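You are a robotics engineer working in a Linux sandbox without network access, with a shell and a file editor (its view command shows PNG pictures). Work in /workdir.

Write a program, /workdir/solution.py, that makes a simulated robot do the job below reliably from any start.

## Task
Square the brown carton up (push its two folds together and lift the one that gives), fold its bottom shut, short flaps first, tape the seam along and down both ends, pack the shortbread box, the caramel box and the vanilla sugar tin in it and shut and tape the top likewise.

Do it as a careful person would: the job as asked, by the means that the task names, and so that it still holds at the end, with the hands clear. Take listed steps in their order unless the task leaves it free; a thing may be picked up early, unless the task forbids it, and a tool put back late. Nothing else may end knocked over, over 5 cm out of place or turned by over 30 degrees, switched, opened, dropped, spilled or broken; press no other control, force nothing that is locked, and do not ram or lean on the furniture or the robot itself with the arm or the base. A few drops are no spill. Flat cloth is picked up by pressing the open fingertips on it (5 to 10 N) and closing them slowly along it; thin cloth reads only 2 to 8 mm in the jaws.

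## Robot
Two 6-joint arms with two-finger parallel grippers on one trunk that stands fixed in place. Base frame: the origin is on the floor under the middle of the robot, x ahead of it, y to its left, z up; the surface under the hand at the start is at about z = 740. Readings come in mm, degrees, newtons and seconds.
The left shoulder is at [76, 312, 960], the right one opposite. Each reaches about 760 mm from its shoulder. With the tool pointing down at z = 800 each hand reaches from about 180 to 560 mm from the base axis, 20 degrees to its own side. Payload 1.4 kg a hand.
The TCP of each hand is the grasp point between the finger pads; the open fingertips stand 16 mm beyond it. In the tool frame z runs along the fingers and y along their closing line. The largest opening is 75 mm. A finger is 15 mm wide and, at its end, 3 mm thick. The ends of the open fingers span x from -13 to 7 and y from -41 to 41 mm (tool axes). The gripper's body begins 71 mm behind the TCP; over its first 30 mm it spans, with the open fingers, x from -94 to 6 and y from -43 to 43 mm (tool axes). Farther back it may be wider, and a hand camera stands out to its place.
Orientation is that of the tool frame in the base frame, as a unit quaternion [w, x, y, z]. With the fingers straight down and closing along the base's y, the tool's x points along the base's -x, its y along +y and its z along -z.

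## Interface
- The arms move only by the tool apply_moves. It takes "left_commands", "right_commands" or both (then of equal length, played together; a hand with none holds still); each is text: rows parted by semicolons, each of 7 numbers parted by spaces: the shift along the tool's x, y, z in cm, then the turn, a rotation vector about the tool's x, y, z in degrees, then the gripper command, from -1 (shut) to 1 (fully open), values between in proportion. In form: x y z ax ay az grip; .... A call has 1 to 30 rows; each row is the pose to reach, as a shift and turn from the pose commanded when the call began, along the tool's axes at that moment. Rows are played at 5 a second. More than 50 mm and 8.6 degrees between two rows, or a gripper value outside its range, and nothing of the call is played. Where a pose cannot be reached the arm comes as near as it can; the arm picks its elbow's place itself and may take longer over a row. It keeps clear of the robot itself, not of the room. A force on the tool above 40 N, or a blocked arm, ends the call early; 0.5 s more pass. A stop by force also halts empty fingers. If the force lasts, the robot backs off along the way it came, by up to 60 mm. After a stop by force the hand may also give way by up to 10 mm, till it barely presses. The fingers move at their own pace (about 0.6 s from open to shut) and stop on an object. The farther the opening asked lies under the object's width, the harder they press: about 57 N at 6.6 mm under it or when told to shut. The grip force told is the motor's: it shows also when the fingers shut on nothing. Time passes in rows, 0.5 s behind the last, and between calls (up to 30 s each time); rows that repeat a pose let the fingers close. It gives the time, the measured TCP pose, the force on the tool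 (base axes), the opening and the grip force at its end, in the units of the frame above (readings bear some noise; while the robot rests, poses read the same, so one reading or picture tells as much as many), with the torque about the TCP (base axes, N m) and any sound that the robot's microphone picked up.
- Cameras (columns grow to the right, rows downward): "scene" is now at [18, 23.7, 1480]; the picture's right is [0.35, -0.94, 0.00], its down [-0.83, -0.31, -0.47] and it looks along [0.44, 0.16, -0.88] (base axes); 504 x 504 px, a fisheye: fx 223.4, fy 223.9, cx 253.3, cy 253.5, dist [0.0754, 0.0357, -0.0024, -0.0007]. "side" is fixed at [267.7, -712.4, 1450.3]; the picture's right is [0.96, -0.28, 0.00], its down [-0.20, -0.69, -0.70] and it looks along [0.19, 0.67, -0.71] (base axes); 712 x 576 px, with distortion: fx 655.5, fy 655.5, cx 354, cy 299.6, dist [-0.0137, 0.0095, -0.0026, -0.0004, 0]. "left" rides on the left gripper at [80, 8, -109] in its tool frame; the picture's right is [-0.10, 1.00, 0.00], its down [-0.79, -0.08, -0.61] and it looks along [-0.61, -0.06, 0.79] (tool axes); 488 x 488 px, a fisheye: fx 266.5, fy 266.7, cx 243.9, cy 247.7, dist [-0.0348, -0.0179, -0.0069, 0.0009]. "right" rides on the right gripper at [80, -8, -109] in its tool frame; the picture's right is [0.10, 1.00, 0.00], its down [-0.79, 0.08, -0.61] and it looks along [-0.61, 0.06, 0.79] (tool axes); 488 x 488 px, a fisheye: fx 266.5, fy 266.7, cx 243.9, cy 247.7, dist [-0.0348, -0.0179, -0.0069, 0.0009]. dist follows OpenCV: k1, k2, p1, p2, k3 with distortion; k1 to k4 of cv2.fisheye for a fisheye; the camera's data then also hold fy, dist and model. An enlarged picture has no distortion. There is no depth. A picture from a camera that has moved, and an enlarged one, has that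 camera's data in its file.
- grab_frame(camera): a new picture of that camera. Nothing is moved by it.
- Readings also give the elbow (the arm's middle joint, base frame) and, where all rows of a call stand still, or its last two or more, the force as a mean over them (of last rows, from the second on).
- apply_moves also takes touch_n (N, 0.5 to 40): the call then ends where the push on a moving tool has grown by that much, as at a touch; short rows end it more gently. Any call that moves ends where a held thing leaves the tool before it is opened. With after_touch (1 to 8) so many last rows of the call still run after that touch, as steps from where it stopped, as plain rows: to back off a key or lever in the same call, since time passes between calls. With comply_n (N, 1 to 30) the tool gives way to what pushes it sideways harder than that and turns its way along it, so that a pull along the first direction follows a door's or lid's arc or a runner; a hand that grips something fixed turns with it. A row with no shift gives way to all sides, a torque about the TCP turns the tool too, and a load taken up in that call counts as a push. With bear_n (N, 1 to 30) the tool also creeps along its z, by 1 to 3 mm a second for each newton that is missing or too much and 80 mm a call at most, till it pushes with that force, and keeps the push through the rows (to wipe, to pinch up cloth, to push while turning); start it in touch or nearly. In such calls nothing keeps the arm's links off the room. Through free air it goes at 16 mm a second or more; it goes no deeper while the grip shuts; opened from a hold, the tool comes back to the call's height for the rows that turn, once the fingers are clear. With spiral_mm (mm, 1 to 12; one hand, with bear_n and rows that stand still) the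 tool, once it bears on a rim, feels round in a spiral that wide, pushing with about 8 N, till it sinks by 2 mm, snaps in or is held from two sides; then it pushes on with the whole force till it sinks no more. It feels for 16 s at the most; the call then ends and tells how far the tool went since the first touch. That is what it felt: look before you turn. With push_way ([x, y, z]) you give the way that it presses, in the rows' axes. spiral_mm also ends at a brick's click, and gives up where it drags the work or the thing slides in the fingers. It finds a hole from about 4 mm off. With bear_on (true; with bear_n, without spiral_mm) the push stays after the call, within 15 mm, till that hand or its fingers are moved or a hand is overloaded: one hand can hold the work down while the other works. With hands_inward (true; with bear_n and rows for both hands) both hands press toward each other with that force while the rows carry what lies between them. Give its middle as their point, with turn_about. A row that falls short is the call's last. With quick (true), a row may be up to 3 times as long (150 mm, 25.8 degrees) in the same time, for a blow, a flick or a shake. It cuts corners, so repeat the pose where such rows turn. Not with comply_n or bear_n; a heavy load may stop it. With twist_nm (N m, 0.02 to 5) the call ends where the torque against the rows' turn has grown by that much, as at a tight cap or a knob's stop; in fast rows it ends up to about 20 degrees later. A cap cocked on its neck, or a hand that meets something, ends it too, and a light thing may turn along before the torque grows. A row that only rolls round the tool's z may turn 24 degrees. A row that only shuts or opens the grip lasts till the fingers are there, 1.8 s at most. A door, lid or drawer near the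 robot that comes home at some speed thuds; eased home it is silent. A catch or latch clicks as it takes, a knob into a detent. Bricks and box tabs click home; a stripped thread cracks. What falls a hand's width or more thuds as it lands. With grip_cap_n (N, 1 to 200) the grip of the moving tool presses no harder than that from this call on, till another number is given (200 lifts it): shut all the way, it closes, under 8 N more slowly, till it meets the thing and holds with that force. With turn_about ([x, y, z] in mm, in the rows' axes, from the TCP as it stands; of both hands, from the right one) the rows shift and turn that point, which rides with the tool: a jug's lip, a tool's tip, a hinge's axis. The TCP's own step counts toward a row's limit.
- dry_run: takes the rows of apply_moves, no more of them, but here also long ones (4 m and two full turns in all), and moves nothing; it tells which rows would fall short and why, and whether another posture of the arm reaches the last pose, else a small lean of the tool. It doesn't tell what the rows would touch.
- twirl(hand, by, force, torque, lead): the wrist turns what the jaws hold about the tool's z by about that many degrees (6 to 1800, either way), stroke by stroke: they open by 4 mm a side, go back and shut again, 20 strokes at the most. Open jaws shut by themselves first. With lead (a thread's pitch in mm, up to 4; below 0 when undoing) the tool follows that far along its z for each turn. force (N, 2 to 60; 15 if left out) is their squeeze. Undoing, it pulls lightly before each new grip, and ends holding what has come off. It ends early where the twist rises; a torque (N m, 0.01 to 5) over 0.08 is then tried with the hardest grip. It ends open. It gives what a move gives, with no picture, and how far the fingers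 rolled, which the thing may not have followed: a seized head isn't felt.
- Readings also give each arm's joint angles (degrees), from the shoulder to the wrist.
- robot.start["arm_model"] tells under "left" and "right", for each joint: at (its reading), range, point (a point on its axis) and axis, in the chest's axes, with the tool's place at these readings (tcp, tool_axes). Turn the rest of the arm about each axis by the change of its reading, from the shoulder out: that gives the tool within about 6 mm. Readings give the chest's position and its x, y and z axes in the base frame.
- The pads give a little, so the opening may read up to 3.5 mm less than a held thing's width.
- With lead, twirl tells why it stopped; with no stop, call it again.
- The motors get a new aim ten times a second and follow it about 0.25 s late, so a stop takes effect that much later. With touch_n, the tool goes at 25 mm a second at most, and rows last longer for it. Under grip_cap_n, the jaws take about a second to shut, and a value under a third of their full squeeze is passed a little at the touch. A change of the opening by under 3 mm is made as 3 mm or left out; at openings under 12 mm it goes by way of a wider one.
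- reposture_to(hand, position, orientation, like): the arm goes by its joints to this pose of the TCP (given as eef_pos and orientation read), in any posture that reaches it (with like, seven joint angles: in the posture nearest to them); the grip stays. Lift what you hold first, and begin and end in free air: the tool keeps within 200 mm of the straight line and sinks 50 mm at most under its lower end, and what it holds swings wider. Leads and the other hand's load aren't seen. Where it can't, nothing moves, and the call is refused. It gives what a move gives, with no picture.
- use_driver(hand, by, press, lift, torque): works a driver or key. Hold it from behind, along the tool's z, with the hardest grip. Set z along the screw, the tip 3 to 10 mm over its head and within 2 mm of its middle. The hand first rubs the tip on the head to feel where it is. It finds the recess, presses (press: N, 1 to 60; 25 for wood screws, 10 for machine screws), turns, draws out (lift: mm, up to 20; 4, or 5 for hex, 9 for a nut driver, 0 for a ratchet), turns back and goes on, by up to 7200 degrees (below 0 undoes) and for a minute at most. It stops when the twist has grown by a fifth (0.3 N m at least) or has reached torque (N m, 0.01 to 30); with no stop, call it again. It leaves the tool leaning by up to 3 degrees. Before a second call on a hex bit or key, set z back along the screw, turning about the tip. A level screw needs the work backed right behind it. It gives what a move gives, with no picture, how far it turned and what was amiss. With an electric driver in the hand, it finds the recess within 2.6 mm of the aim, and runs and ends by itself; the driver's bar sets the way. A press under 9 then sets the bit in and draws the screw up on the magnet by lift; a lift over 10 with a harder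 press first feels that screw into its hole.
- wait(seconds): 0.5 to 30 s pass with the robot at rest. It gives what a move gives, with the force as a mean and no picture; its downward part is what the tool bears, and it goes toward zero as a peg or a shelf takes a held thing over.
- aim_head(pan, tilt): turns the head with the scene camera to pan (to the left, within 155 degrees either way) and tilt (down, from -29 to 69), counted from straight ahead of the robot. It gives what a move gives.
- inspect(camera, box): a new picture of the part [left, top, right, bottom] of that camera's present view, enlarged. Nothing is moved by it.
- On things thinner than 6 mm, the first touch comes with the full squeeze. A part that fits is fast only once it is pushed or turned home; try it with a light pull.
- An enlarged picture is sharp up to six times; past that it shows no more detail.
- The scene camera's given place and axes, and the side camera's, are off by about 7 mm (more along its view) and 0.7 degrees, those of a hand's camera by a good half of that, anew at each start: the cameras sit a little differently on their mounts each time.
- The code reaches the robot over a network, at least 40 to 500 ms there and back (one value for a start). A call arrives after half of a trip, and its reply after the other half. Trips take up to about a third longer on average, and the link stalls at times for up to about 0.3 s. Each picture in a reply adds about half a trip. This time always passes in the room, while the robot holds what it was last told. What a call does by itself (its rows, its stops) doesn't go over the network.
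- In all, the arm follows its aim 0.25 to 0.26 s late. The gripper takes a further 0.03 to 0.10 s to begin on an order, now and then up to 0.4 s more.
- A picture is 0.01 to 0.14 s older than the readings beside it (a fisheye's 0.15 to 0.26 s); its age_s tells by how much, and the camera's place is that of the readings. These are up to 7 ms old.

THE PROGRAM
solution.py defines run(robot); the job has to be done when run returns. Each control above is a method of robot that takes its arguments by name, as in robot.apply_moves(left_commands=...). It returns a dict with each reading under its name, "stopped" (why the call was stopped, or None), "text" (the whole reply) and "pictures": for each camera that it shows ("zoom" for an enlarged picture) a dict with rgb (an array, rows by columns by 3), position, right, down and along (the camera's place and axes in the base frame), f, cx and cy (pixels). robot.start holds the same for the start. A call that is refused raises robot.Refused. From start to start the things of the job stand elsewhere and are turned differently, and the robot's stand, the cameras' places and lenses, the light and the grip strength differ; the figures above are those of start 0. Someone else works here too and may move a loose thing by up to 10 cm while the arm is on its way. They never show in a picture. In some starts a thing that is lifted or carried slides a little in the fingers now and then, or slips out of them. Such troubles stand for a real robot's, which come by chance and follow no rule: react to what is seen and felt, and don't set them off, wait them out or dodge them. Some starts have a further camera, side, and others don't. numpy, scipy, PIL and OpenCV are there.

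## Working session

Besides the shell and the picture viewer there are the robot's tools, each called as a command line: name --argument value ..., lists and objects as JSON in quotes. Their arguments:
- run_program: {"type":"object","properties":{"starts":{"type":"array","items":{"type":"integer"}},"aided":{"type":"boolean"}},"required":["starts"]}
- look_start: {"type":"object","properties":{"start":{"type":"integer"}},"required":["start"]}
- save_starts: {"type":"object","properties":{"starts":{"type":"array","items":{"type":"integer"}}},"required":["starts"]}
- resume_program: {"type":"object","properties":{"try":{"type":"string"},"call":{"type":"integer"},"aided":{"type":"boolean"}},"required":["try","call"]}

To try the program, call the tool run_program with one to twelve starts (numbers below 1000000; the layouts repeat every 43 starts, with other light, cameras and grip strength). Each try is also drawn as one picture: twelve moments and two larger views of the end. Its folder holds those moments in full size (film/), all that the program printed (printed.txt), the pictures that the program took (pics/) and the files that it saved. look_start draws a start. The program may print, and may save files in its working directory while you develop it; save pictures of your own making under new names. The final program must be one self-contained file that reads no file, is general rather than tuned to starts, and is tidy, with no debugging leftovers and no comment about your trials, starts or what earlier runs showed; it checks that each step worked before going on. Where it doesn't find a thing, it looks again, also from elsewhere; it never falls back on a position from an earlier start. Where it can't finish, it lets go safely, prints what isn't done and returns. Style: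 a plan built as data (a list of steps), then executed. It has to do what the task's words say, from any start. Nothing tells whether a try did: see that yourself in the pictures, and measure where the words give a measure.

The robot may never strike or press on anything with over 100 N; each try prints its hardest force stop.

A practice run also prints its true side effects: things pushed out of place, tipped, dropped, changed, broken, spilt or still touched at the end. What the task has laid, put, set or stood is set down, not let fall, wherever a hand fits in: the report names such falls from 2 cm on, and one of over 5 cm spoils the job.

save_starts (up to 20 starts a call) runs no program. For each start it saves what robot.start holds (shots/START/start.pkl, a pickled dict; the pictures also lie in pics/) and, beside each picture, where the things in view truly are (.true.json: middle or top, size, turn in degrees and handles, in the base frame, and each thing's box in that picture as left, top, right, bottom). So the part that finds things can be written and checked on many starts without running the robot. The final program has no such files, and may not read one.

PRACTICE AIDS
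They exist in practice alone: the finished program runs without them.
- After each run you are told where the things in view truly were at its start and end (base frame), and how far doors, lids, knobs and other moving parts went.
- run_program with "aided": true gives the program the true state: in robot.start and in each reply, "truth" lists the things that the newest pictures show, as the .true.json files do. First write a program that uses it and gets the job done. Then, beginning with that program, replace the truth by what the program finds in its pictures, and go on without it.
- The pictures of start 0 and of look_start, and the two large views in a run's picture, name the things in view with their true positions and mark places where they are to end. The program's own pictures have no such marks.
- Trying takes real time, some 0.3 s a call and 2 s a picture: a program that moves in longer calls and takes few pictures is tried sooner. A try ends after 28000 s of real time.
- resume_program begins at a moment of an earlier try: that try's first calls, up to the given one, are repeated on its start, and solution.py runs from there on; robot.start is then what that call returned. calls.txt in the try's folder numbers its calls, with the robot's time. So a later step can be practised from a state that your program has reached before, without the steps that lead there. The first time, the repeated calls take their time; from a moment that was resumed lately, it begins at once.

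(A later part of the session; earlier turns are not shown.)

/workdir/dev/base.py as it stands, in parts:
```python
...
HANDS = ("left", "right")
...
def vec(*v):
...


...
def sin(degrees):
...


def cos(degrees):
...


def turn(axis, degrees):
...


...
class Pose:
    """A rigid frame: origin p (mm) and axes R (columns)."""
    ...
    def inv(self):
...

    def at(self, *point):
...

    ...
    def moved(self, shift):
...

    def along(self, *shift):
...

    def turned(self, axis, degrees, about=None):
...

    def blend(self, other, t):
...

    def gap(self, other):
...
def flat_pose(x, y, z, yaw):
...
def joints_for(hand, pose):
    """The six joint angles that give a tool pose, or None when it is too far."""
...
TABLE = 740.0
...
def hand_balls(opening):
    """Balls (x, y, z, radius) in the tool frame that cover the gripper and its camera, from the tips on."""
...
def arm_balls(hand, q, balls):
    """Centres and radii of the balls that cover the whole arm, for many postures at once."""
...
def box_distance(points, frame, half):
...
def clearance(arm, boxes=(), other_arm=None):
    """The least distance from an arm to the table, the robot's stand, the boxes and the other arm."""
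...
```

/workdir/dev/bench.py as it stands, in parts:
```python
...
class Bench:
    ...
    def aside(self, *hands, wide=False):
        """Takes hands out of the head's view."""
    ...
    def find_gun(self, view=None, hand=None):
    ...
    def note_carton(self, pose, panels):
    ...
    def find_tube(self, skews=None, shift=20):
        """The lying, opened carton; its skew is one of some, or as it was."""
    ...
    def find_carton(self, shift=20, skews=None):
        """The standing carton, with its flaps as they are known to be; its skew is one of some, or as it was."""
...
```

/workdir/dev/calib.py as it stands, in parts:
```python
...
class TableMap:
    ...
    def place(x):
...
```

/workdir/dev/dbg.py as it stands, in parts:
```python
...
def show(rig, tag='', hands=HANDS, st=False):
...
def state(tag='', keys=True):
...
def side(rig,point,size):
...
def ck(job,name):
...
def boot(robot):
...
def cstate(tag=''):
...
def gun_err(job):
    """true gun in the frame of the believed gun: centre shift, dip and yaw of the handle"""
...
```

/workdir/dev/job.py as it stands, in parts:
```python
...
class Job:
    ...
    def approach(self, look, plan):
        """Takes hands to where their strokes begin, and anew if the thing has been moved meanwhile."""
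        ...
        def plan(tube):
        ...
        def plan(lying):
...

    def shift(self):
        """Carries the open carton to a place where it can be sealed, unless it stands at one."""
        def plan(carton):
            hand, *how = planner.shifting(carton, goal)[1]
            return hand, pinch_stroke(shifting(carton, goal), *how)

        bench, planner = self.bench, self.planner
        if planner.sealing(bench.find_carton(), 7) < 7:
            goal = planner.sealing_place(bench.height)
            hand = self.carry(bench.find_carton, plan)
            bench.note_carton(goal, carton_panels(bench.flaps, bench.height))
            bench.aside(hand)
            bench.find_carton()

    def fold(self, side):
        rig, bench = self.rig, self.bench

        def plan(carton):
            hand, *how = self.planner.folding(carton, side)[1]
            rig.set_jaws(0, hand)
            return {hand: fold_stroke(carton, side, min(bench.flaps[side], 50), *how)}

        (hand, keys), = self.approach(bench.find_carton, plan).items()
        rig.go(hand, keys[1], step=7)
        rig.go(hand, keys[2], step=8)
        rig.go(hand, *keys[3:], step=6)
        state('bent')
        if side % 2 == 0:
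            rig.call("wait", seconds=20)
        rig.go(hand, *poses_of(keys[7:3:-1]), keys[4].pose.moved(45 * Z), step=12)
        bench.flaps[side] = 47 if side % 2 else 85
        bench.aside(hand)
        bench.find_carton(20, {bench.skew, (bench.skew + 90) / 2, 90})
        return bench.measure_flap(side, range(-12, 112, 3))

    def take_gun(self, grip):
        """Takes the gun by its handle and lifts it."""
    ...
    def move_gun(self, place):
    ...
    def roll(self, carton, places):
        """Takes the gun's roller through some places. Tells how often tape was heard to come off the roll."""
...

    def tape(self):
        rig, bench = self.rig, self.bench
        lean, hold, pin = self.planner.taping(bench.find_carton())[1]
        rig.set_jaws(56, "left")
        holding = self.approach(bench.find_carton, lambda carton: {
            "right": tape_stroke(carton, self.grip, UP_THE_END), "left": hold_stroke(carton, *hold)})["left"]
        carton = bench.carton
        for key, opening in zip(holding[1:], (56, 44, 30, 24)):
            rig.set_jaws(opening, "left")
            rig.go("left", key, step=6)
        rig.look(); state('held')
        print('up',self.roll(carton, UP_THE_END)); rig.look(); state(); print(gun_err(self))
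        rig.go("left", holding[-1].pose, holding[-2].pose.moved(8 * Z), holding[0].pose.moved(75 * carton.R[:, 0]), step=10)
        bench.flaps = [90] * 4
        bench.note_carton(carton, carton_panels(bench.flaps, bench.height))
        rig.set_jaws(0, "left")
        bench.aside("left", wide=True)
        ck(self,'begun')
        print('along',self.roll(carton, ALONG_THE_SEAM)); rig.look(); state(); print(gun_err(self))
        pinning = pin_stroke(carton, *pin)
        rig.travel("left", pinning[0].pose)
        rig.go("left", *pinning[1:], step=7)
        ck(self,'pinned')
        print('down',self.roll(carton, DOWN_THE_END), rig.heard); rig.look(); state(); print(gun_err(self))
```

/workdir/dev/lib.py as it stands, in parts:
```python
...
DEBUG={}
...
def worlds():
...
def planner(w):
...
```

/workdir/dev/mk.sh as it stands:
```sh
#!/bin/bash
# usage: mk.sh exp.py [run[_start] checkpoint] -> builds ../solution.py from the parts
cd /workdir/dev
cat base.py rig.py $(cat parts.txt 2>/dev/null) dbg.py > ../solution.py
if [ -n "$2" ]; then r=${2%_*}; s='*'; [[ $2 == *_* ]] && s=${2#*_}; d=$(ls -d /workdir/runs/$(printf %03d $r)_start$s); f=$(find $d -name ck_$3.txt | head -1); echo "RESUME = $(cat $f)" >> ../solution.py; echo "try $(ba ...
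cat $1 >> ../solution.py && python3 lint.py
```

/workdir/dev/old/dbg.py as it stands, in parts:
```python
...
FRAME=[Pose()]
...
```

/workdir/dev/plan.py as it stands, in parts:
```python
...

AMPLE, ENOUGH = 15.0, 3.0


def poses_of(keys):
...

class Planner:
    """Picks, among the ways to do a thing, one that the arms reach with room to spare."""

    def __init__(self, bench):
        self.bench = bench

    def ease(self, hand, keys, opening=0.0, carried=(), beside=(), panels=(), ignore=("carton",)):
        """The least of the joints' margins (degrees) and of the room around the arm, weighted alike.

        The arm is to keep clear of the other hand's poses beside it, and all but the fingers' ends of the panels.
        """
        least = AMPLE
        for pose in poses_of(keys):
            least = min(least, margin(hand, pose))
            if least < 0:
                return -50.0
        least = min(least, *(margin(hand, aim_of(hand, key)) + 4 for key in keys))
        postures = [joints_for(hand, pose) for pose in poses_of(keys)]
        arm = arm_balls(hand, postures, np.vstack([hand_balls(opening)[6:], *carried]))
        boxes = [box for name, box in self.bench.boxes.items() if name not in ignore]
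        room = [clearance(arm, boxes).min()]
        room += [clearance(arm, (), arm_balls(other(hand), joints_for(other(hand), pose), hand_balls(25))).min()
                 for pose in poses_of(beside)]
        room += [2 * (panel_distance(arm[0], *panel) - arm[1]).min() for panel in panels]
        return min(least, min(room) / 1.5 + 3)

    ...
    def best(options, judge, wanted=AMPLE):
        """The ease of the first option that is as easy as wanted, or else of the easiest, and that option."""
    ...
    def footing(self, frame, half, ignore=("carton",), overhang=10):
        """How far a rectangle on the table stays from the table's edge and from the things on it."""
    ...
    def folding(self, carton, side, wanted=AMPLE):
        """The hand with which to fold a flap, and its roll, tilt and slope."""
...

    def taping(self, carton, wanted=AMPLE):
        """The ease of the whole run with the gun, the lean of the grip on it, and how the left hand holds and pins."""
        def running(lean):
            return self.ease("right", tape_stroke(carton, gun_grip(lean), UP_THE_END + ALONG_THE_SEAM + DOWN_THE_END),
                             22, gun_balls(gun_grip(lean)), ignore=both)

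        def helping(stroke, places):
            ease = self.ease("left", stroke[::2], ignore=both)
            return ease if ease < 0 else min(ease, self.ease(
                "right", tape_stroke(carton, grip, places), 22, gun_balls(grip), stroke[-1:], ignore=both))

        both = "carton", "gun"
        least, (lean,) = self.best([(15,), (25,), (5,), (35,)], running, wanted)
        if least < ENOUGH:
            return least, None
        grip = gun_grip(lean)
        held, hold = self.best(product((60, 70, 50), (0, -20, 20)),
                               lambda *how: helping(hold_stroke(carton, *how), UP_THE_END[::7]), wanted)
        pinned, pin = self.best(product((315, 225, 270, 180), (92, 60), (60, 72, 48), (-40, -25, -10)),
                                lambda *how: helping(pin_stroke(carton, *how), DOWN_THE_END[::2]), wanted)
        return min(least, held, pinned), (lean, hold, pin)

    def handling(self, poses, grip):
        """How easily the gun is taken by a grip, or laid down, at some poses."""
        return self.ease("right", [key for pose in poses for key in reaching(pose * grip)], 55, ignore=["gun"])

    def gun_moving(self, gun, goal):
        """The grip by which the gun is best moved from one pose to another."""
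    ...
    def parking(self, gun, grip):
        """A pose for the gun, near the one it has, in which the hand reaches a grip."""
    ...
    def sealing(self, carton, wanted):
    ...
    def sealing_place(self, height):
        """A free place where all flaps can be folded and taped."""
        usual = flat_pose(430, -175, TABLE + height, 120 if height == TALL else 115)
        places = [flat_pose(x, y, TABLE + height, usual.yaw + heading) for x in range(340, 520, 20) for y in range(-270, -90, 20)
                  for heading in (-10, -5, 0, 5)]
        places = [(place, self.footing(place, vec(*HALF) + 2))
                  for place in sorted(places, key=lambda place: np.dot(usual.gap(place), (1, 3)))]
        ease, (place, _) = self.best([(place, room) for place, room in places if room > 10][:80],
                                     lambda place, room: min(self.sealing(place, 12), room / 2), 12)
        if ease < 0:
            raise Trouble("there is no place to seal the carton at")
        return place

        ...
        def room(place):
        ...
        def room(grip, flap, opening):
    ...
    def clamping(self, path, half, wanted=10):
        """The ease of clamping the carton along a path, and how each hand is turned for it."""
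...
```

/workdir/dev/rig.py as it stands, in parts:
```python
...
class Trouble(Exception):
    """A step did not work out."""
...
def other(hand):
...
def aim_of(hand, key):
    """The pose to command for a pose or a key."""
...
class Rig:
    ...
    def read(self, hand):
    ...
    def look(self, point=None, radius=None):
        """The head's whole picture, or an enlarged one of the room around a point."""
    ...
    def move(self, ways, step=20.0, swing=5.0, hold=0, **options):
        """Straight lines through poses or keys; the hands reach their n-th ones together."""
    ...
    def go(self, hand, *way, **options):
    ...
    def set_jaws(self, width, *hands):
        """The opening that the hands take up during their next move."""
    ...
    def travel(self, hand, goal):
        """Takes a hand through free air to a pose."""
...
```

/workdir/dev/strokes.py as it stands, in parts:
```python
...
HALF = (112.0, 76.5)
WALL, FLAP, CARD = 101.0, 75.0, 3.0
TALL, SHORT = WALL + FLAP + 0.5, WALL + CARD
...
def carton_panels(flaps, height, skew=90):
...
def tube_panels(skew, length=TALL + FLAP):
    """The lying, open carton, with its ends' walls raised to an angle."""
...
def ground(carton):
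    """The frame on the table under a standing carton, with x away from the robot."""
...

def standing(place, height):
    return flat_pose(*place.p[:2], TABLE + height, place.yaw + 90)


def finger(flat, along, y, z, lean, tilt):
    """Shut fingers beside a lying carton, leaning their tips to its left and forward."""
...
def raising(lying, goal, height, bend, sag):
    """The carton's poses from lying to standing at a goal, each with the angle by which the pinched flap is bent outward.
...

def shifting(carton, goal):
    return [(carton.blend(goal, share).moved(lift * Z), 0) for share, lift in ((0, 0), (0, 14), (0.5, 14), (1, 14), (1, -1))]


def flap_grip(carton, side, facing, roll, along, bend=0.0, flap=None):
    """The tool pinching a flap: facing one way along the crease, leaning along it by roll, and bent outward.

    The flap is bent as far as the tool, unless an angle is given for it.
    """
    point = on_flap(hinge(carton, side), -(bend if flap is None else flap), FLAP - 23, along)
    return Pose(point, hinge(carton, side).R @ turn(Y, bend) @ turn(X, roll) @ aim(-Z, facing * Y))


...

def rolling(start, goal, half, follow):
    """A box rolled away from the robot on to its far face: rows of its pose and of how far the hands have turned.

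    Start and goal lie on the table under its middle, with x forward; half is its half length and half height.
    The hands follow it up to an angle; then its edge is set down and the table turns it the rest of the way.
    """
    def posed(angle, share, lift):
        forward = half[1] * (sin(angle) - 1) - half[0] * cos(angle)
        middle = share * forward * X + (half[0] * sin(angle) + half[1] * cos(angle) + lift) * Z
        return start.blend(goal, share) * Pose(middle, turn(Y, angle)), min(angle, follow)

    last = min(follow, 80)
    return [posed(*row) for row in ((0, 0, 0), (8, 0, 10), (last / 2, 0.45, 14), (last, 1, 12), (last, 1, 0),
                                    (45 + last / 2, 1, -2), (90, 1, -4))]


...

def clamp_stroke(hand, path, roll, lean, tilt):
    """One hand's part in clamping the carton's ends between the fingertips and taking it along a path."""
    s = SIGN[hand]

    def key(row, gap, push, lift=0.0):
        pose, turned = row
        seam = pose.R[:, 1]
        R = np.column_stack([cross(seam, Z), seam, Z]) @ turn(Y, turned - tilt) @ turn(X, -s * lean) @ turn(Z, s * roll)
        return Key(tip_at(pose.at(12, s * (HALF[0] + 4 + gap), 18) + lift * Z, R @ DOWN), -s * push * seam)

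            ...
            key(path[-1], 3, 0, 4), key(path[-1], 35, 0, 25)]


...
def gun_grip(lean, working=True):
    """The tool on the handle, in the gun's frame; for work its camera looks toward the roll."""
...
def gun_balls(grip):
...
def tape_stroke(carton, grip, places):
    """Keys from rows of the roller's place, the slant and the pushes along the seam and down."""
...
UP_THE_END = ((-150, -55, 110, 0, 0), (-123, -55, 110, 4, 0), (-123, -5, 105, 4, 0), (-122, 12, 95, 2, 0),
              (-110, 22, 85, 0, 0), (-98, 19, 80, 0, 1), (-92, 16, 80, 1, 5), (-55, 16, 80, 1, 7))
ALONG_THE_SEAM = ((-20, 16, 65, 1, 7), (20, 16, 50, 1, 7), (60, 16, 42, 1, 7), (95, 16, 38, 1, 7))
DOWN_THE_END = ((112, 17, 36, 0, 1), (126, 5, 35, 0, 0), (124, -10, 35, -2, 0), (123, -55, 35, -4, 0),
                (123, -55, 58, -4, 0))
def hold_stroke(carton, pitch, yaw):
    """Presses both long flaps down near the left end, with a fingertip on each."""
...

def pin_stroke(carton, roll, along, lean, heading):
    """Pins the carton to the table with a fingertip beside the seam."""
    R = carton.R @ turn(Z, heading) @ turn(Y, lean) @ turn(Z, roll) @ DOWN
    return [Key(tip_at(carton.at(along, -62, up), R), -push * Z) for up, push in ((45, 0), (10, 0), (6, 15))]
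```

```bash
cd /workdir/dev; python3 - <<'EOF'
s=open('plan.py').read()
s=s.replace('''    def ease(self, hand, keys, opening=0.0, carried=(), beside=(), panels=(), ignore=("carton",)):
        """The least of the joints' margins (degrees) and of the room around the arm, weighted alike.

        The arm is to keep clear of the other hand's poses beside it, and all but the fingers' ends of the panels.
        """''','''    def ease(self, hand, keys, opening=0.0, carried=(), beside=None, panels=(), ignore=("carton",)):
        """The least of the joints' margins (degrees) and of the room around the arm, weighted alike.

        The arm is to keep clear of the other hand's key beside it, and all but the fingers' ends of the panels.
        """''')
s=s.replace('''        room += [clearance(arm, (), arm_balls(other(hand), joints_for(other(hand), pose), hand_balls(25))).min()
                 for pose in poses_of(beside)]
''','''        if beside is not None:
            room.append(clearance(arm, (), arm_in(other(hand), [beside.pose], 25)).min())
            aims = arm_in(hand, [aim_of(hand, key) for key in keys], opening)
            room.append(clearance(aims, (), arm_in(other(hand), [aim_of(other(hand), beside)], 25)).min() - ARMS_APART)
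''')
s=s.replace('''AMPLE, ENOUGH = 15.0, 3.0
''','''AMPLE, ENOUGH = 15.0, 3.0
ARMS_APART = 35.0
''')
s=s.replace('''class Planner:''','''def arm_in(hand, poses, opening):
    return arm_balls(hand, [joints_for(hand, pose) for pose in poses], hand_balls(opening))


class Planner:''')
s=s.replace('''gun_balls(grip), stroke[-1:], ignore=both))''','''gun_balls(grip), stroke[-1], ignore=both))''')
s=s.replace('''[(15,), (25,), (5,), (35,)], running''','''[(5,), (15,), (25,), (35,)], running''')
s=s.replace('''product((315, 225, 270, 180), (92, 60), (60, 72, 48), (-40, -25, -10))''','''product((270, 225, 315, 180), (92,), (60, 72), (-40, -55, -25))''')
open('plan.py','w').write(s)
EOF
cat > t.py <<'EOF'
from lib import *
from multiprocessing import Pool
class B: boxes={}; edge=200
P=Planner(B)
def one(a):
    H,x,y=a; s='%d %d %d: '%a
    for head in (110,115,120,125,130,135):
        C=flat_pose(x,y,740+H,head)
        s+=' %d:%3.0f/%3.0f'%(head,P.taping(C)[0],min(P.folding(C,k)[0] for k in range(4)))
    return s
if __name__=='__main__':
    for s in Pool(2).map(one,list(product((TALL,SHORT),(370,410,450),(-130,-170,-210,-250)))): print(s)
EOF
time python3 t.py
```

```text
176 370 -130:  110:-25/ 15 115:  3/ 15 120: -3/ 15 125:-12/ 15 130:-22/ 15 135:-30/ 14
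176 370 -170:  110:-14/ 15 115:-13/ 15 120: -2/ 15 125:-13/ 15 130:-20/ 12 135:-11/  8
176 370 -210:  110: -8/ 15 115:-11/ 15 120: -1/ 15 125: -9/ 11 130: -1/  6 135:-12/  5
176 370 -250:  110: -8/ 13 115: -8/ 13 120:-16/  8 125:-12/  5 130: -8/  5 135:-12/  7
176 410 -130:  110: -8/ 15 115: -8/ 15 120: -8/ 15 125:-11/ 15 130:  1/ 15 135: -5/ 11
176 410 -170:  110: -8/ 15 115: -8/ 15 120: -8/ 15 125:-11/ 15 130:-16/ 11 135:-14/  6
176 410 -210:  110: -8/ 15 115: -8/ 15 120: -8/ 14 125: -8/ 10 130: -8/  5 135: -8/  6
176 410 -250:  110: -8/ 15 115: -8/ 13 120: -8/  8 125: -8/  5 130: -8/  5 135: -8/  9
176 450 -130:  110:-11/ 15 115: -8/ 15 120: -8/ 15 125: -8/ 15 130: -8/ 15 135: -8/ 10
176 450 -170:  110: -8/ 15 115: -8/ 15 120: -8/ 15 125: -8/ 14 130: -8/  9 135: -8/  5
176 450 -210:  110: -8/ 14 115: -8/ 15 120: -8/ 14 125: -8/  9 130: -8/  5 135: -8/  6
176 450 -250:  110:-50/ 15 115:-50/ 13 120:-50/  8 125:-50/  5 130:-50/  6 135:-50/  9
104 370 -130:  110:-47/ 15 115:-27/ 15 120: -3/ 15 125:-12/ 15 130:-22/ 15 135:-30/ 14
104 370 -170:  110:-30/ 15 115:-12/ 15 120: -1/ 15 125:-12/ 15 130:-23/ 12 135:-23/  8
104 370 -210:  110:-21/ 15 115:-10/ 15 120: -0/ 15 125:-12/ 11 130:-23/  6 135:-14/  5
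104 370 -250:  110: -8/ 15 115: -8/ 13 120:  1/  8 125:-12/  5 130:-14/  5 135:-14/  7
104 410 -130:  110: -8/ 15 115: -8/ 15 120:-14/ 15 125:-14/ 15 130: -2/ 15 135: -9/ 11
104 410 -170:  110: -8/ 15 115: -8/ 15 120: -8/ 15 125:-13/ 15 130: -1/ 11 135:-10/  6
104 410 -210:  110: -8/ 15 115: -8/ 15 120: -8/ 14 125:-10/ 10 130:  1/  5 135: -7/  6
104 410 -250:  110: -8/ 15 115: -8/ 13 120: -8/  8 125: -8/  5 130:  0/  5 135: -5/  9
104 450 -130:  110: -8/ 15 115: -8/ 15 120: -8/ 15 125: -8/ 15 130: -8/ 15 135:-10/ 10
104 450 -170:  110: -8/ 15 115: -8/ 15 120: -8/ 15 125: -8/ 14 130: -8/  9 135:  1/  5
104 450 -210:  110: -8/ 15 115: -8/ 15 120: -8/ 14 125: -8/  9 130: -8/  5 135:  1/  6
104 450 -250:  110: -8/ 15 115: -8/ 13 120: -8/  8 125: -8/  5 130: -8/  6 135:  1/ 10
real	0m32.643s
user	0m59.809s
sys	0m0.096s
```

```bash
cd /workdir/dev; python3 - <<'EOF'
s=open('plan.py').read()
s=s.replace('''            room.append(clearance(arm, (), arm_in(other(hand), [beside.pose], 25)).min())
            aims = arm_in(hand, [aim_of(hand, key) for key in keys], opening)
            room.append(clearance(aims, (), arm_in(other(hand), [aim_of(other(hand), beside)], 25)).min() - ARMS_APART)
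''','''            aims = arm_in(hand, [aim_of(hand, key) for key in keys], opening)
            room += [clearance(arm, (), arm_in(other(hand), [beside.pose], 25)).min(),
                     clearance(aims, (), arm_in(other(hand), [aim_of(other(hand), beside)], 25, ARMS_APART)).min()]
''')
s=s.replace('''def arm_in(hand, poses, opening):
    return arm_balls(hand, [joints_for(hand, pose) for pose in poses], hand_balls(opening))
''','''def arm_in(hand, poses, opening, padding=0.0):
    """The balls that cover an arm in some poses, with a padding around its links."""
    balls = hand_balls(opening)
    centres, radii = arm_balls(hand, [joints_for(hand, pose) for pose in poses], balls)
    return centres, radii + padding * (np.arange(len(radii)) >= len(balls))
''')
a=s.index('    def taping(');b=s.index('    def handling(')
s=s[:a]+'''    def taping(self, carton, wanted=AMPLE):
        """The ease of the whole run with the gun, the lean of the grip on it, and how the left hand holds and pins."""
        def running(grip, places, beside=None):
            return self.ease("right", tape_stroke(carton, grip, places), 22, gun_balls(grip), beside, ignore=both)

        def helping(grip, places, stroke):
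            ease = self.ease("left", stroke[::2], ignore=both)
            return ease if ease < 0 else min(ease, running(grip, places, stroke[-1]))

        def judge(lean):
            grip = gun_grip(lean)
            least = running(grip, UP_THE_END + ALONG_THE_SEAM + DOWN_THE_END)
            if least < 0:
                return least
            held, hold = self.best(product((60, 70, 50), (0, -20, 20)),
                                   lambda *how: helping(grip, UP_THE_END[::7], hold_stroke(carton, *how)), wanted)
            pinned, pin = self.best(product((270, 225, 315, 180), (60, 72), (-40, -55, -25)),
                                    lambda *how: helping(grip, DOWN_THE_END[::2], pin_stroke(carton, *how)), wanted)
            hows[lean] = lean, hold, pin
            if DEBUG: print('   ',lean,least,held,hold,pinned,pin)
            return min(least, held, pinned)

        both, hows = ("carton", "gun"), {}
        ease, (lean,) = self.best(zip((15, 5, 25)), judge, wanted)
        return ease, hows.get(lean)

'''+s[b:]
open('plan.py','w').write(s)
s=open('strokes.py').read()
s=s.replace('def pin_stroke(carton, roll, along, lean, heading):','def pin_stroke(carton, roll, lean, heading):').replace('carton.at(along, -62, up), R), -push * Z)','carton.at(92, -62, up), R), -push * Z)')
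open('strokes.py','w').write(s)
EOF
time python3 t.py
```

```text
176 370 -130:  110:  4/ 15 115:  1/ 15 120: -7/ 15 125:-12/ 15 130:-23/ 15 135:-30/ 14
176 370 -170:  110: 11/ 15 115:  4/ 15 120: -5/ 15 125:-17/ 15 130:-20/ 12 135:-11/  8
176 370 -210:  110: 15/ 15 115:  7/ 15 120: -5/ 15 125: -9/ 11 130: -1/  6 135:  7/  5
176 370 -250:  110: 15/ 13 115: 10/ 13 120:  5/  8 125: 10/  5 130:  8/  5 135: 10/  7
176 410 -130:  110: -2/ 15 115:  8/ 15 120: 13/ 15 125: 10/ 15 130:  1/ 15 135: -5/ 11
176 410 -170:  110:  3/ 15 115: 15/ 15 120: 15/ 15 125: 10/ 15 130:  4/ 11 135:  8/  6
176 410 -210:  110:  9/ 15 115: 15/ 15 120: 15/ 14 125: 15/ 10 130: 15/  5 135:  9/  6
176 410 -250:  110: 15/ 15 115: 15/ 13 120: 15/  8 125: 15/  5 130: 15/  5 135: 12/  9
176 450 -130:  110:-11/ 15 115:  2/ 15 120: 15/ 15 125: 15/ 15 130: 15/ 15 135: 15/ 10
176 450 -170:  110: -4/ 15 115:  8/ 15 120: 15/ 15 125: 15/ 14 130: 15/  9 135: 15/  5
176 450 -210:  110:  0/ 14 115: 15/ 15 120: 15/ 14 125: 15/  9 130: 15/  5 135: 15/  6
176 450 -250:  110:-50/ 15 115:-50/ 13 120:-50/  8 125:-50/  5 130:-50/  6 135:-50/  9
104 370 -130:  110: -5/ 15 115: -5/ 15 120: -7/ 15 125:-17/ 15 130:-23/ 15 135:-30/ 14
104 370 -170:  110: -5/ 15 115: -5/ 15 120: -6/ 15 125:-17/ 15 130:-23/ 12 135:-23/  8
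104 370 -210:  110: -5/ 15 115: -5/ 15 120: -5/ 15 125:-17/ 11 130:-23/  6 135:-14/  5
104 370 -250:  110: -5/ 15 115: -5/ 13 120: -5/  8 125:-14/  5 130:-14/  5 135:-14/  7
104 410 -130:  110:  7/ 15 115:  7/ 15 120: -0/ 15 125: -4/ 15 130: -5/ 15 135: -9/ 11
104 410 -170:  110: 12/ 15 115:  7/ 15 120: -0/ 15 125: -4/ 15 130: -5/ 11 135:-11/  6
104 410 -210:  110: 14/ 15 115:  7/ 15 120: -0/ 14 125: -4/ 10 130: -5/  5 135:-10/  6
104 410 -250:  110: 11/ 15 115:  7/ 13 120: -0/  8 125: -5/  5 130: -5/  5 135: -5/  9
104 450 -130:  110:  2/ 15 115: 12/ 15 120: 15/ 15 125: 14/ 15 130: 10/ 15 135:  4/ 10
104 450 -170:  110:  3/ 15 115: 14/ 15 120: 15/ 15 125: 10/ 14 130:  5/  9 135:  1/  5
104 450 -210:  110:  6/ 15 115: 15/ 15 120: 15/ 14 125: 10/  9 130:  5/  5 135:  1/  6
104 450 -250:  110: 12/ 15 115: 15/ 13 120: 15/  8 125: 10/  5 130:  5/  6 135:  1/ 10
real	0m35.733s
user	1m4.125s
sys	0m0.092s
```

```bash
cd /workdir/dev; python3 - <<'EOF'
s=open('plan.py').read()
s=s.replace("            if DEBUG: print('   ',lean,least,held,hold,pinned,pin)\n","")
s=s.replace('''        usual = flat_pose(430, -175, TABLE + height, 120 if height == TALL else 115)
        places = [flat_pose(x, y, TABLE + height, usual.yaw + heading) for x in range(340, 520, 20) for y in range(-270, -90, 20)
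                  for heading in (-10, -5, 0, 5)]''','''        usual = flat_pose(445, -185, TABLE + height, 121)
        places = [usual.moved(vec(x, y, 0)).turned(Z, yaw) for x in range(-105, 40, 15) for y in range(-80, 81, 20)
                  for yaw in (-12, -8, -4, 0, 4)]''')
a=s.index('    def shifting(')
s=s[:a]+'''    def clamping(self, path, wanted=10):
        """The ease of clamping the carton along a path, and how each hand is turned for it."""
        def judge(hand, *how):
            keys = clamp_stroke(hand, path, *how)
            ease = self.ease(hand, keys[-1:2:-2] + keys[:2])
            for (pose, _), key in ((path[0], keys[3]), (path[-1], keys[-3])) if ease > 0 else ():
                room = box_distance(key.pose.at(balls[:, :3]), pose * path[0][0].inv() * box, half) - balls[:, 3]
                ease = min(ease, room.min() + 6)
            return ease

        (box, half), balls, turned, least, hows = self.bench.boxes["carton"], hand_balls(0)[6:], path[-1][1], AMPLE, {}
        options = list(product((0, 30, 60, -30, 90, -60, 120, -90), (45, 35, 60), range(turned // 2 - 15, turned + 40, 15)))
        options.sort(key=lambda how: abs(how[2] - turned / 2) / 2 + abs(how[0]) / 3 + abs(how[1] - 45))
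        for hand in HANDS[::-1]:
            ease, hows[hand] = self.best(options, lambda *how: judge(hand, *how), wanted)
            least = min(least, ease)
            if least < 0:
                break
        return least, hows

    def rolling(self, start, goal):
        """The path along which to roll the carton over to a free place, from which it can be stood up at a goal."""
        def judge(place, follow):
            ease = self.clamping(rolling(start, place, follow), 7)[0]
            return min(ease, self.raising(place, SHORT, goal)[0] + 3) if ease > ENOUGH else ease - 20

        usual = flat_pose(420, -170, TABLE, 12)
        places = [usual.moved(vec(x, y, 0)).turned(Z, yaw) for x in range(-75, 60, 25) for y in range(-90, 150, 30)
                  for yaw in (-24, -12, 0, 12)]
        places = [place for place in sorted(places, key=lambda place: np.dot(usual.gap(place), (1, 3)))
                  if self.footing(place, (TALL / 2, HALF[0] + 2)) > 8]
        ease, how = self.best(product(places[:25], (90, 65)), judge, 7)
        return ease, how
'''
open('plan.py','w').write(s)
s=open('strokes.py').read()
a=s.index('def shifting(');b=s.index('def flap_grip(')
s=s[:a]+s[b:]
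a=s.index('def rolling(');b=s.index('def clamp_stroke(')
s=s[:a]+'''def rolling(start, goal, follow):
    """The tall carton rolled away from the robot on to its far side: rows of its middle and of how far the hands have turned.

    Start and goal lie on the table under its middle, with x forward.
    The hands follow it up to an angle; then its edge is set down and the table turns it the rest of the way.
    """
    def posed(angle, share, lift):
        forward = up * (sin(angle) - 1) - ahead * cos(angle)
        middle = share * forward * X + (ahead * sin(angle) + up * cos(angle) + lift) * Z
        return start.blend(goal, share) * Pose(middle, turn(Y, angle)), min(angle, follow)

    ahead, up, last = HALF[1] + 1.5, TALL / 2, min(follow, 80)
    return [posed(*row) for row in ((0, 0, 0), (8, 0, 10), (last / 2, 0.45, 14), (last, 1, 12), (last, 1, 0),
                                    (45 + last / 2, 1, -2), (90, 1, -4))]


def sliding(carton, goal):
    return [(ground(carton.blend(goal, share)).moved((carton.p[2] - TABLE - 70 + lift) * Z), 0)
            for share, lift in ((0, 0), (0.1, 3), (1, 3), (1, -2))]


'''+s[b:]
s=s.replace('''def standing(place, height):
    return flat_pose(*place.p[:2], TABLE + height, place.yaw + 90)


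''','')
open('strokes.py','w').write(s)
EOF
cat > t.py <<'EOF'
from lib import *
from multiprocessing import Pool
W=worlds()
def note(P,pose,panels):
    c=np.array([corner + a * u + b * v for corner, u, v in panels for a in (0, 1) for b in (0, 1)]); lo,hi=c.min(0),c.max(0)
    P.bench.boxes['carton']=(pose.along(*(lo+hi)/2),(hi-lo)/2)
f=lambda p:'(%.0f %.0f %.0f)'%(*p.p[:2],p.yaw)
def one(s):
    P=planner(W[s]); t=time.time(); o='%d edge %.0f '%(s,W[s]['edge'])
    A=P.sealing_place(TALL); B=P.sealing_place(SHORT); o+='T%s %.0f S%s %.0f [%.0fs]'%(f(A),P.sealing(A,12),f(B),P.sealing(B,12),time.time()-t)
    C=A.moved(vec(-15,15,0)).turned(Z,-9); note(P,C,carton_panels([85,48,85,48],TALL)); e,h=P.clamping(sliding(C,A)); o+=' slide %.0f'%e
    note(P,A,carton_panels([90]*4,TALL)); t=time.time(); e,(pl,fo)=P.rolling(ground(A),B); o+=' roll %.0f %s %d %s [%.0fs]'%(e,f(pl),fo,list(P.clamping(rolling(ground(A),pl,fo),7)[1].values()),time.time()-t)
    e,how=P.raising(pl,SHORT,B); o+=' raise %.0f %s %s'%(e,f(how[0]),how[1:])
    C=how[0]; note(P,C,carton_panels([0]*4,SHORT)); e,h=P.clamping(sliding(C,B)); o+=' slide %.0f'%e
    return o
if __name__=='__main__':
    for s in Pool(2).map(one,list(W)): print(s)
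EOF
time python3 t.py
```

```text
0 edge 252 T(445 -185 121) 12 S(445 -185 121) 12 [1s] slide -14 roll 9 (420 -170 12) 65 [(0, 35, 77), (0, 45, 32)] [1s] raise 13 (445 -185 121) ('left', (1, -50, 20.0), 28, 0) slide 4
1 edge 254 T(445 -185 121) 12 S(445 -185 121) 12 [1s] slide -14 roll 8 (420 -140 12) 65 [(60, 35, 77), (0, 45, 32)] [5s] raise 13 (445 -185 121) ('left', (1, -50, 20.0), 28, 0) slide -6
2 edge 190 T(445 -185 121) 12 S(445 -185 121) 12 [1s] slide -14 roll 9 (420 -170 12) 65 [(30, 35, 77), (0, 45, 47)] [1s] raise 13 (445 -185 121) ('left', (1, -50, 20.0), 28, 0) slide 4
4 edge 302 T(445 -185 121) 12 S(445 -185 121) 12 [1s] slide -14 roll 9 (420 -170 12) 65 [(0, 35, 77), (0, 45, 32)] [1s] raise 13 (445 -185 121) ('left', (1, -50, 20.0), 28, 0) slide 4
5 edge 302 T(445 -185 121) 12 S(445 -185 121) 12 [1s] slide -14 roll 9 (420 -170 12) 65 [(60, 35, 77), (0, 45, 32)] [1s] raise 13 (445 -185 121) ('left', (1, -50, 20.0), 28, 0) slide -6
6 edge 296 T(445 -185 121) 12 S(445 -185 121) 12 [1s] slide -14 roll 9 (420 -170 12) 65 [(0, 35, 77), (0, 45, 32)] [1s] raise 13 (445 -185 121) ('left', (1, -50, 20.0), 28, 0) slide 4
7 edge 254 T(445 -185 121) 12 S(445 -185 121) 12 [1s] slide -14 roll 9 (420 -170 12) 65 [(60, 35, 77), (0, 45, 32)] [1s] raise 13 (445 -185 121) ('left', (1, -50, 20.0), 28, 0) slide -6
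9 edge 192 T(385 -225 109) 12 S(400 -245 109) 12 [18s] slide 15 roll 9 (395 -170 12) 65 [(30, 35, 77), (0, 45, 32)] [1s] raise 8 (400 -245 109) ('right', (-1, -10, 4.0), 40, 0) slide 15
13 edge 300 T(445 -185 121) 12 S(445 -185 121) 12 [1s] slide -14 roll 9 (420 -170 12) 65 [(30, 35, 77), (0, 45, 32)] [1s] raise 13 (445 -185 121) ('left', (1, -50, 20.0), 28, 0) slide 4
14 edge 202 T(445 -145 121) 12 S(445 -145 121) 12 [1s] slide 8 roll 9 (395 -140 12) 65 [(30, 35, 62), (0, 45, 32)] [3s] raise 12 (445 -145 121) ('left', (1, -40, 16.0), 40, 0) slide 10
16 edge 300 T(445 -185 121) 12 S(445 -185 121) 12 [1s] slide -14 roll 9 (420 -170 12) 65 [(0, 35, 77), (0, 45, 32)] [1s] raise 13 (445 -185 121) ('left', (1, -50, 20.0), 28, 0) slide 4
real	0m32.045s
user	0m53.003s
sys	0m0.123s
```

```bash
cd /workdir/dev; python3 - <<'EOF'
s=open('plan.py').read()
s=s.replace('''range(turned // 2 - 15, turned + 40, 15)))
        options.sort(key=lambda how: abs(how[2] - turned / 2) / 2 + abs(how[0]) / 3 + abs(how[1] - 45))''','''range(0, 106, 15)))
        options.sort(key=lambda how: abs(how[2] - turned / 2 - 20) / 2 + abs(how[0]) / 3 + abs(how[1] - 45))''')
open('plan.py','w').write(s)
EOF
sed -i "s/o+=' slide %.0f'%e/o+=' slide %.0f %s'%(e,list(h.values()))/" t.py; time python3 t.py | cut -c1-260
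```

```text
0 edge 252 T(445 -185 121) 12 S(445 -185 121) 12 [1s] slide 15 [(30, 35, 60), (0, 45, 15)] roll 10 (420 -170 12) 65 [(0, 35, 75), (0, 45, 45)] [1s] raise 13 (445 -185 121) ('left', (1, -50, 20.0), 28, 0) slide 15 [(30, 35, 45), (0, 45, 15)]
1 edge 254 T(445 -185 121) 12 S(445 -185 121) 12 [1s] slide 15 [(30, 35, 60), (0, 45, 15)] roll 10 (420 -140 12) 65 [(60, 35, 75), (0, 45, 45)] [5s] raise 13 (445 -185 121) ('left', (1, -50, 20.0), 28, 0) slide 4 [(30, 35, 45), (0, 45, 15)]
2 edge 190 T(445 -185 121) 12 S(445 -185 121) 12 [1s] slide 15 [(30, 35, 60), (0, 45, 15)] roll 10 (420 -170 12) 65 [(30, 35, 75), (0, 45, 45)] [1s] raise 13 (445 -185 121) ('left', (1, -50, 20.0), 28, 0) slide 15 [(30, 35, 45), (0, 45, 15)]
4 edge 302 T(445 -185 121) 12 S(445 -185 121) 12 [1s] slide 15 [(30, 35, 60), (0, 45, 15)] roll 10 (420 -170 12) 65 [(0, 35, 75), (0, 45, 45)] [1s] raise 13 (445 -185 121) ('left', (1, -50, 20.0), 28, 0) slide 15 [(30, 35, 45), (0, 45, 15)]
5 edge 302 T(445 -185 121) 12 S(445 -185 121) 12 [1s] slide 15 [(30, 35, 60), (0, 45, 15)] roll 10 (420 -170 12) 65 [(60, 35, 75), (0, 45, 45)] [1s] raise 13 (445 -185 121) ('left', (1, -50, 20.0), 28, 0) slide 9 [(30, 35, 45), (0, 45, 15)]
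6 edge 296 T(445 -185 121) 12 S(445 -185 121) 12 [1s] slide 15 [(30, 35, 60), (0, 45, 15)] roll 10 (420 -170 12) 65 [(0, 35, 75), (0, 45, 45)] [1s] raise 13 (445 -185 121) ('left', (1, -50, 20.0), 28, 0) slide 15 [(30, 35, 45), (0, 45, 15)]
7 edge 254 T(445 -185 121) 12 S(445 -185 121) 12 [1s] slide 15 [(30, 35, 60), (0, 45, 15)] roll 10 (420 -170 12) 65 [(60, 35, 75), (0, 45, 45)] [1s] raise 13 (445 -185 121) ('left', (1, -50, 20.0), 28, 0) slide 6 [(60, 35, 45), (0, 45, 15)]
9 edge 192 T(385 -225 109) 12 S(400 -245 109) 12 [17s] slide 15 [(30, 35, 30), (0, 45, 15)] roll 10 (395 -170 12) 65 [(30, 35, 75), (0, 45, 30)] [1s] raise 8 (400 -245 109) ('right', (-1, -10, 4.0), 40, 0) slide 15 [(30, 35, 30), (0, 45, 15)]
13 edge 300 T(445 -185 121) 12 S(445 -185 121) 12 [1s] slide 15 [(30, 35, 60), (0, 45, 15)] roll 8 (420 -170 12) 65 [(0, 35, 75), (0, 45, 45)] [1s] raise 13 (445 -185 121) ('left', (1, -50, 20.0), 28, 0) slide 15 [(30, 35, 45), (0, 45, 15)]
14 edge 202 T(445 -145 121) 12 S(445 -145 121) 12 [1s] slide 15 [(30, 35, 45), (0, 45, 15)] roll 8 (370 -140 12) 65 [(30, 35, 60), (0, 45, 45)] [5s] raise 11 (445 -145 121) ('left', (1, -40, 16.0), 50, 0) slide 10 [(0, 35, 30), (0, 45, 15)]
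16 edge 300 T(445 -185 121) 12 S(445 -185 121) 12 [1s] slide 15 [(30, 35, 60), (0, 45, 15)] roll 10 (420 -170 12) 65 [(0, 35, 75), (0, 45, 45)] [1s] raise 13 (445 -185 121) ('left', (1, -50, 20.0), 28, 0) slide 15 [(30, 35, 45), (0, 45, 15)]
real	0m32.829s
user	0m56.675s
sys	0m0.086s
```

```bash
cd /workdir/dev; python3 - <<'EOF'
s=open('plan.py').read()
s=s.replace('''        ease, how = self.best(product(places[:25], (90, 65)), judge, 7)
        return ease, how
''','''        return self.best(product(places[:25], (65, 90)), judge, 7)
''')
open('plan.py','w').write(s)
s=open('job.py').read()
a=s.index('    def shift(');b=s.index('    def fold(')
s=s[:a]+'''    def clamp(self, plan):
        """Clamps the standing carton's ends between the hands and takes it along a path."""
        def strokes(carton):
            path = plan(carton)
            ease, hows = self.planner.clamping(path)
            if ease < 0:
                raise Trouble("the carton's ends are out of reach")
            return {hand: clamp_stroke(hand, path, *hows[hand]) for hand in HANDS}

        rig = self.rig
        rig.set_jaws(0, *HANDS)
        keys = self.approach(self.bench.find_carton, strokes)
        for k in range(1,len(keys['left'])):
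            rig.move({hand: way[k:k+1] for hand, way in keys.items()}, step=8); rig.look(); cstate('clamp %d'%k); show(rig)

    def shift(self, ease):
        """Slides the standing carton to a better place, unless a step is easy enough where it is."""
        bench = self.bench
        for attempt in range(3):
            if ease(bench.find_carton()) >= 7:
                return
            goal = self.planner.sealing_place(bench.height)
            if np.all(np.array(goal.gap(bench.carton)) < (8, 2)):
                break
            self.clamp(lambda carton: sliding(carton, goal))
            bench.note_carton(goal, carton_panels(bench.flaps, bench.height))
            bench.aside(*HANDS)
        if ease(bench.find_carton()) < 0:
            raise Trouble("the carton is out of reach")

    def lay_down(self):
        """Rolls the carton over so that its open end faces the robot."""
        bench, planner = self.bench, self.planner
        place, follow = planner.rolling(ground(bench.find_carton()), planner.sealing_place(SHORT))[1]
        self.clamp(lambda carton: rolling(ground(carton), place, follow))
        bench.length = TALL + CARD
        bench.note_carton(place, tube_panels(90, bench.length))
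        bench.aside(*HANDS)
        bench.find_tube([90], 35)

'''+s[b:]
a=s.index('    def tape(')
s=s[:a]+'''    def tape(self):
        rig, bench, planner = self.rig, self.bench, self.planner
        self.shift(lambda carton: planner.taping(carton, 10)[0])
        lean, hold, pin = planner.taping(bench.carton)[1]
        (place,) = planner.parking(bench.find_gun(), gun_grip(lean))[1]
        if np.any(np.array(place.gap(bench.gun)) > 1):
            self.move_gun(place)
        self.take_gun(gun_grip(lean))
        self.parked = bench.gun, gun_grip(lean)
        self.hows=hold,pin
        ck(self,'gun')
        self.run_tape()

    def run_tape(self):
        rig, bench = self.rig, self.bench
        hold,pin=self.hows
        rig.set_jaws(56, "left")
        holding = self.approach(bench.find_carton, lambda carton: {
            "right": tape_stroke(carton, self.grip, UP_THE_END), "left": hold_stroke(carton, *hold)})["left"]
        carton = bench.carton
        for key, opening in zip(holding[1:], (56, 44, 30, 24)):
            rig.set_jaws(opening, "left")
            rig.go("left", key, step=6)
        rig.look(); state('held')
        print('up',self.roll(carton, UP_THE_END)); rig.look(); state(); print(gun_err(self))
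        rig.go("left", holding[-1].pose, holding[-2].pose.moved(8 * Z), holding[0].pose.moved(75 * carton.R[:, 0]), step=10)
        bench.flaps = [90] * 4
        bench.note_carton(carton, carton_panels(bench.flaps, bench.height))
        rig.set_jaws(0, "left")
        bench.aside("left", wide=True)
        print('along',self.roll(carton, ALONG_THE_SEAM)); rig.look(); state(); print(gun_err(self))
        pinning = pin_stroke(carton, *pin)
        rig.travel("left", pinning[0].pose)
        rig.go("left", *pinning[1:], step=7)
        ck(self,'pinned')
        for row in DOWN_THE_END:
            print('down',row,self.roll(carton, [row]), rig.heard); rig.look(); cstate(); show(rig)
'''
open('job.py','w').write(s)
EOF
cat > e.py <<'EOF'
def run(robot):
    job=boot(robot); rig,b,P=job.rig,job.bench,job.planner
    b.gun=b.boxes['gun'][0]
    job.tape(); C=b.carton; FRAME[0]=C
    side(rig,C.at(60,0,0),400)
    rig.look(C.at(100,0,-30),150); state()
EOF
./mk.sh e.py 80 folded
```

```text
try 080_start0 call 169Traceback (most recent call last):
  File "/workdir/dev/lint.py", line 2, in <module>
    src=open('/workdir/solution.py').read(); G=runpy.run_path('/workdir/solution.py'); tree=ast.parse(src)
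                                               ~~~~~~~~~~~~~~^^^^^^^^^^^^^^^^^^^^^^^^
  File "<frozen runpy>", line 294, in run_path
  File "<frozen runpy>", line 98, in _run_module_code
  File "<frozen runpy>", line 88, in _run_code
  File "/workdir/solution.py", line 1942, in <module>
    for n in('folding','taping','sealing_place','overturning','clamping','raising','shifting','parking'): spy(Planner,n)
                                                                                                          ~~~^^^^^^^^^^^
  File "/workdir/solution.py", line 1933, in spy
    f=getattr(cls,name); depth=spy.depth
AttributeError: type object 'Planner' has no attribute 'shifting'
```

```bash
cd /workdir/dev; sed -i "s/'raising','shifting','parking'/'raising','rolling','parking'/" dbg.py; ./mk.sh e.py 80 folded
```

```text
try 080_start0 call 169
built
```

resume_program --try "080_start0" --call 169 --aided true

```text
start 0: the program ran to its end; ended at 657 s after 89 calls; force stops 0; side effects: parcel back bottom is still touched; parcel gun is still touched; picture: runs/083_start0/film.png
truly, at the start (base frame, mm): brown carton middle [430.0, -99.0, 742.0], turned -92.0 degrees; shortbread box middle [607.0, 149.0, 769.0], turned 58.0 degrees; brown carton inside top [385.0, -97.0, 818.0], turned -92.0 degrees; caramel box middle [517.0, 203.0, 766.0], turned 62.0 degrees; vanilla sugar tin middle [431.0, 266.0, 768.0], turned 66.0 degrees; brown carton front bottom flap middle [341.0, -95.0, 742.0], turned to 0.0 degrees (shut 90.0, open 0.0); brown carton left bottom flap middle [346.0, -60.0, 748.0], turned to 0.0 degrees (shut 90.0, open 0.0); brown carton back bottom flap middle [334.0, -245.0, 751.0], turned to 0.0 degrees (shut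 90.0, open 0.0); brown carton left wall middle [431.0, -64.0, 748.0], turned to 2.0 degrees (shut 90.0, open 0.0); brown carton right bottom flap middle [337.0, -280.0, 744.0], turned to -0.0 degrees (shut 90.0, open 0.0); brown carton back wall middle [423.0, -249.0, 751.0], turned to 178.0 degrees (shut 90.0, open 0.0); brown carton right wall middle [421.0, -284.0, 744.0], turned to 2.0 degrees (shut 90.0, open 0.0); brown carton left top flap middle [516.0, -67.0, 748.0], turned to 0.0 degrees (shut 90.0, open 0.0); brown carton front top flap middle [518.0, -103.0, 742.0], turned to 0.0 degrees (shut 90.0, open 0.0); brown carton back top flap middle [512.0, -252.0, 751.0], turned to 0.0 degrees (shut 90.0, open 0.0); brown carton right top flap middle [506.0, -287.0, 744.0], turned to -0.0 degrees (shut 90.0, open 0.0)
truly, at the end (base frame, mm): brown carton middle [377.0, -224.0, 866.0], turned -59.0 degrees; shortbread box middle [607.0, 149.0, 769.0], turned 58.0 degrees; brown carton inside top [443.0, -185.0, 911.0], turned -59.0 degrees; caramel box middle [517.0, 203.0, 766.0], turned 62.0 degrees; vanilla sugar tin middle [431.0, 266.0, 768.0], turned 66.0 degrees; red tape gun middle [380.0, -99.0, 1062.0], turned -68.0 degrees; brown carton left bottom flap middle [406.0, -122.0, 913.0], turned to 90.0 degrees (shut 90.0, open 0.0); brown carton left wall middle [386.0, -89.0, 866.0], turned to 89.8 degrees (shut 90.0, open 0.0); brown carton back bottom flap middle [477.0, -165.0, 917.0], turned to 90.3 degrees (shut 90.0, open 0.0); brown carton back wall middle [509.0, -146.0, 866.0], turned to 90.2 degrees (shut 90.0, open 0.0); brown carton front bottom flap middle [410.0, -205.0, 917.0], turned to 90.1 degrees (shut 90.0, open 0.0); brown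 carton left top flap middle [386.0, -89.0, 781.0], turned to -0.0 degrees (shut 90.0, open 0.0); brown carton back top flap middle [509.0, -146.0, 778.0], turned to 1.0 degrees (shut 90.0, open 0.0); brown carton right bottom flap middle [481.0, -248.0, 913.0], turned to 90.0 degrees (shut 90.0, open 0.0); brown carton front top flap middle [378.0, -224.0, 778.0], turned to 0.9 degrees (shut 90.0, open 0.0); brown carton right wall middle [501.0, -281.0, 866.0], turned to 89.8 degrees (shut 90.0, open 0.0)
truly, parts that move: brown carton front bottom flap turns from 90 (shut) to 0 (open) degrees: 0 at the start, 0 to 90.3 on the way, 90.1 at the end; brown carton left bottom flap turns from 90 (shut) to 0 (open) degrees: 0 at the start, 0 to 90 on the way, 90 at the end; brown carton back bottom flap turns from 90 (shut) to 0 (open) degrees: 0 at the start, -8 to 90.3 on the way, 90.3 at the end; brown carton left wall turns from 90 (shut) to 0 (open) degrees: 2 at the start, 2 to 90.4 on the way, 89.8 at the end; brown carton right bottom flap turns from 90 (shut) to 0 (open) degrees: -0 at the start, -0 to 90 on the way, 90 at the end; brown carton back wall turns from 90 (shut) to 0 (open) degrees: 178 at the start, 89.6 to 178 on the way, 90.2 at the end; brown carton right wall turns from 90 (shut) to 0 (open) degrees: 2 at the start, 2 to 90.4 on the way, 89.8 at the end; brown carton left top flap turns from 90 (shut) to 0 (open) degrees: 0 at the start, 0 to 0 on the way, -0 at the end
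roll 0 ang 90 lw 90
        L(115 -8 -49) F(3 0 1) R(-117 -7 -52) F(-2 1 1)
   <clamp 3> mid(418 -158 866) head 111 roll 0 ang 90 lw 90
        L(114 -8 -49) F(7 1 -0) R(-115 -6 -51) F(-9 -1 0)
   <clamp 4> mid(420 -160 868) head 111 roll -0 ang 90 lw 90
        L(111 -8 -47) F(7 -0 -0) R(-117 -8 -48) F(-5 0 -1)
   <clamp 5> mid(444 -185 868) head 120 roll 1 ang 90 lw 90
        L(80 -5 -46) F(8 1 0) R(-146 -40 -51) F(-4 1 -1)
   <clamp 6> mid(444 -185 866) head 120 roll 0 ang 90 lw 90
        L(80 -4 -48) F(8 1 1) R(-146 -40 -51) F(-5 1 1)
   <clamp 7> mid(444 -186 866) head 121 roll 0 ang 90 lw 90
        L(82 -3 -51) F(-1 -1 0) R(-152 -42 -50) F(2 2 0)
   <clamp 8> mid(444 -186 866) head 121 roll 0 ang 90 lw 90
        L(113 3 -29) F(-1 1 -1) R(-180 -48 -29) F(3 2 0)
  see carton (444 -182 120) sc 0.38 k0 err (0.4 3.1 -0.2)
  plan taping ('14', (15, (50, 0), (270, 60, -40)))
  plan taping ('15', (15, (50, 0), (270, 72, -40)))
  see tape gun (487 -566 -6) sc 0.71 k0 err (1.0 1.0 0.4)
  plan parking ('10', ([463.0 -565.3 778.0 | x 0.92 0.40 0.00],))
  see tape gun (492 -568 -7) sc 0.57 k0 err (5.6 -1.0 0.1)
  see tape gun (458 -565 24) sc 0.66 k0 err (-0.7 -0.3 0.1)
ck gun 211
  see carton (444 -182 121) sc 0.42 k0 err (0.4 3.1 0.1)
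  see carton (444 -183 120) sc 0.36 k0 err (0.4 2.5 -0.2)
 <held> c(-49 68 -50) y-59 t90 bb=90 fb=90 lb=90 rb=90 lw=90 
up 4
 <> c(-49 68 -50) y-59 t90 bb=90 fb=90 lb=90 rb=90 lw=90 
dc(3 -0 -1) rot(0 -2 -0) droller(3 -1 4)
along 8
 <> c(-48 67 -50) y-59 t90 bb=90 fb=90 lb=90 rb=90 lw=90 
dc(3 -2 -3) rot(0 -2 0) droller(3 -1 2)
ck pinned 235
down (112, 17, 36, 0, 1) 0 []
   <> mid(443 -185 866) head 121 roll -0 ang 90 lw 90
        L(69 -58 -2) F(1 2 14) R(208 16 152) F(0 -2 -4) o21.8
   ! 242 the left forearm leant on something, up to 4 N
down (126, 5, 35, 0, 0) 0 []
   <> mid(443 -185 866) head 121 roll -0 ang 90 lw 90
        L(69 -58 -2) F(0 2 14) R(210 19 148) F(-5 3 -4) o21.8
   ! 244 the left forearm leant on something, up to 4 N
down (124, -10, 35, -2, 0) 0 []
   <> mid(443 -185 866) head 121 roll 0 ang 90 lw 90
        L(69 -58 -2) F(1 0 13) R(208 19 135) F(-2 0 -1) o21.8
down (123, -55, 35, -4, 0) 1 ['rip']
   <> mid(443 -185 866) head 121 roll 0 ang 90 lw 90
        L(69 -58 -2) F(1 1 13) R(189 22 104) F(1 0 5) o21.8
down (123, -55, 58, -4, 0) 0 []
   <> mid(443 -185 866) head 121 roll 0 ang 90 lw 90
        L(69 -58 -2) F(1 0 14) R(114 8 163) F(-0 1 8) o21.8
 <> c(-1 79 -50) y-59 t90 bb=90 fb=90 lb=90 rb=90 lw=90
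```

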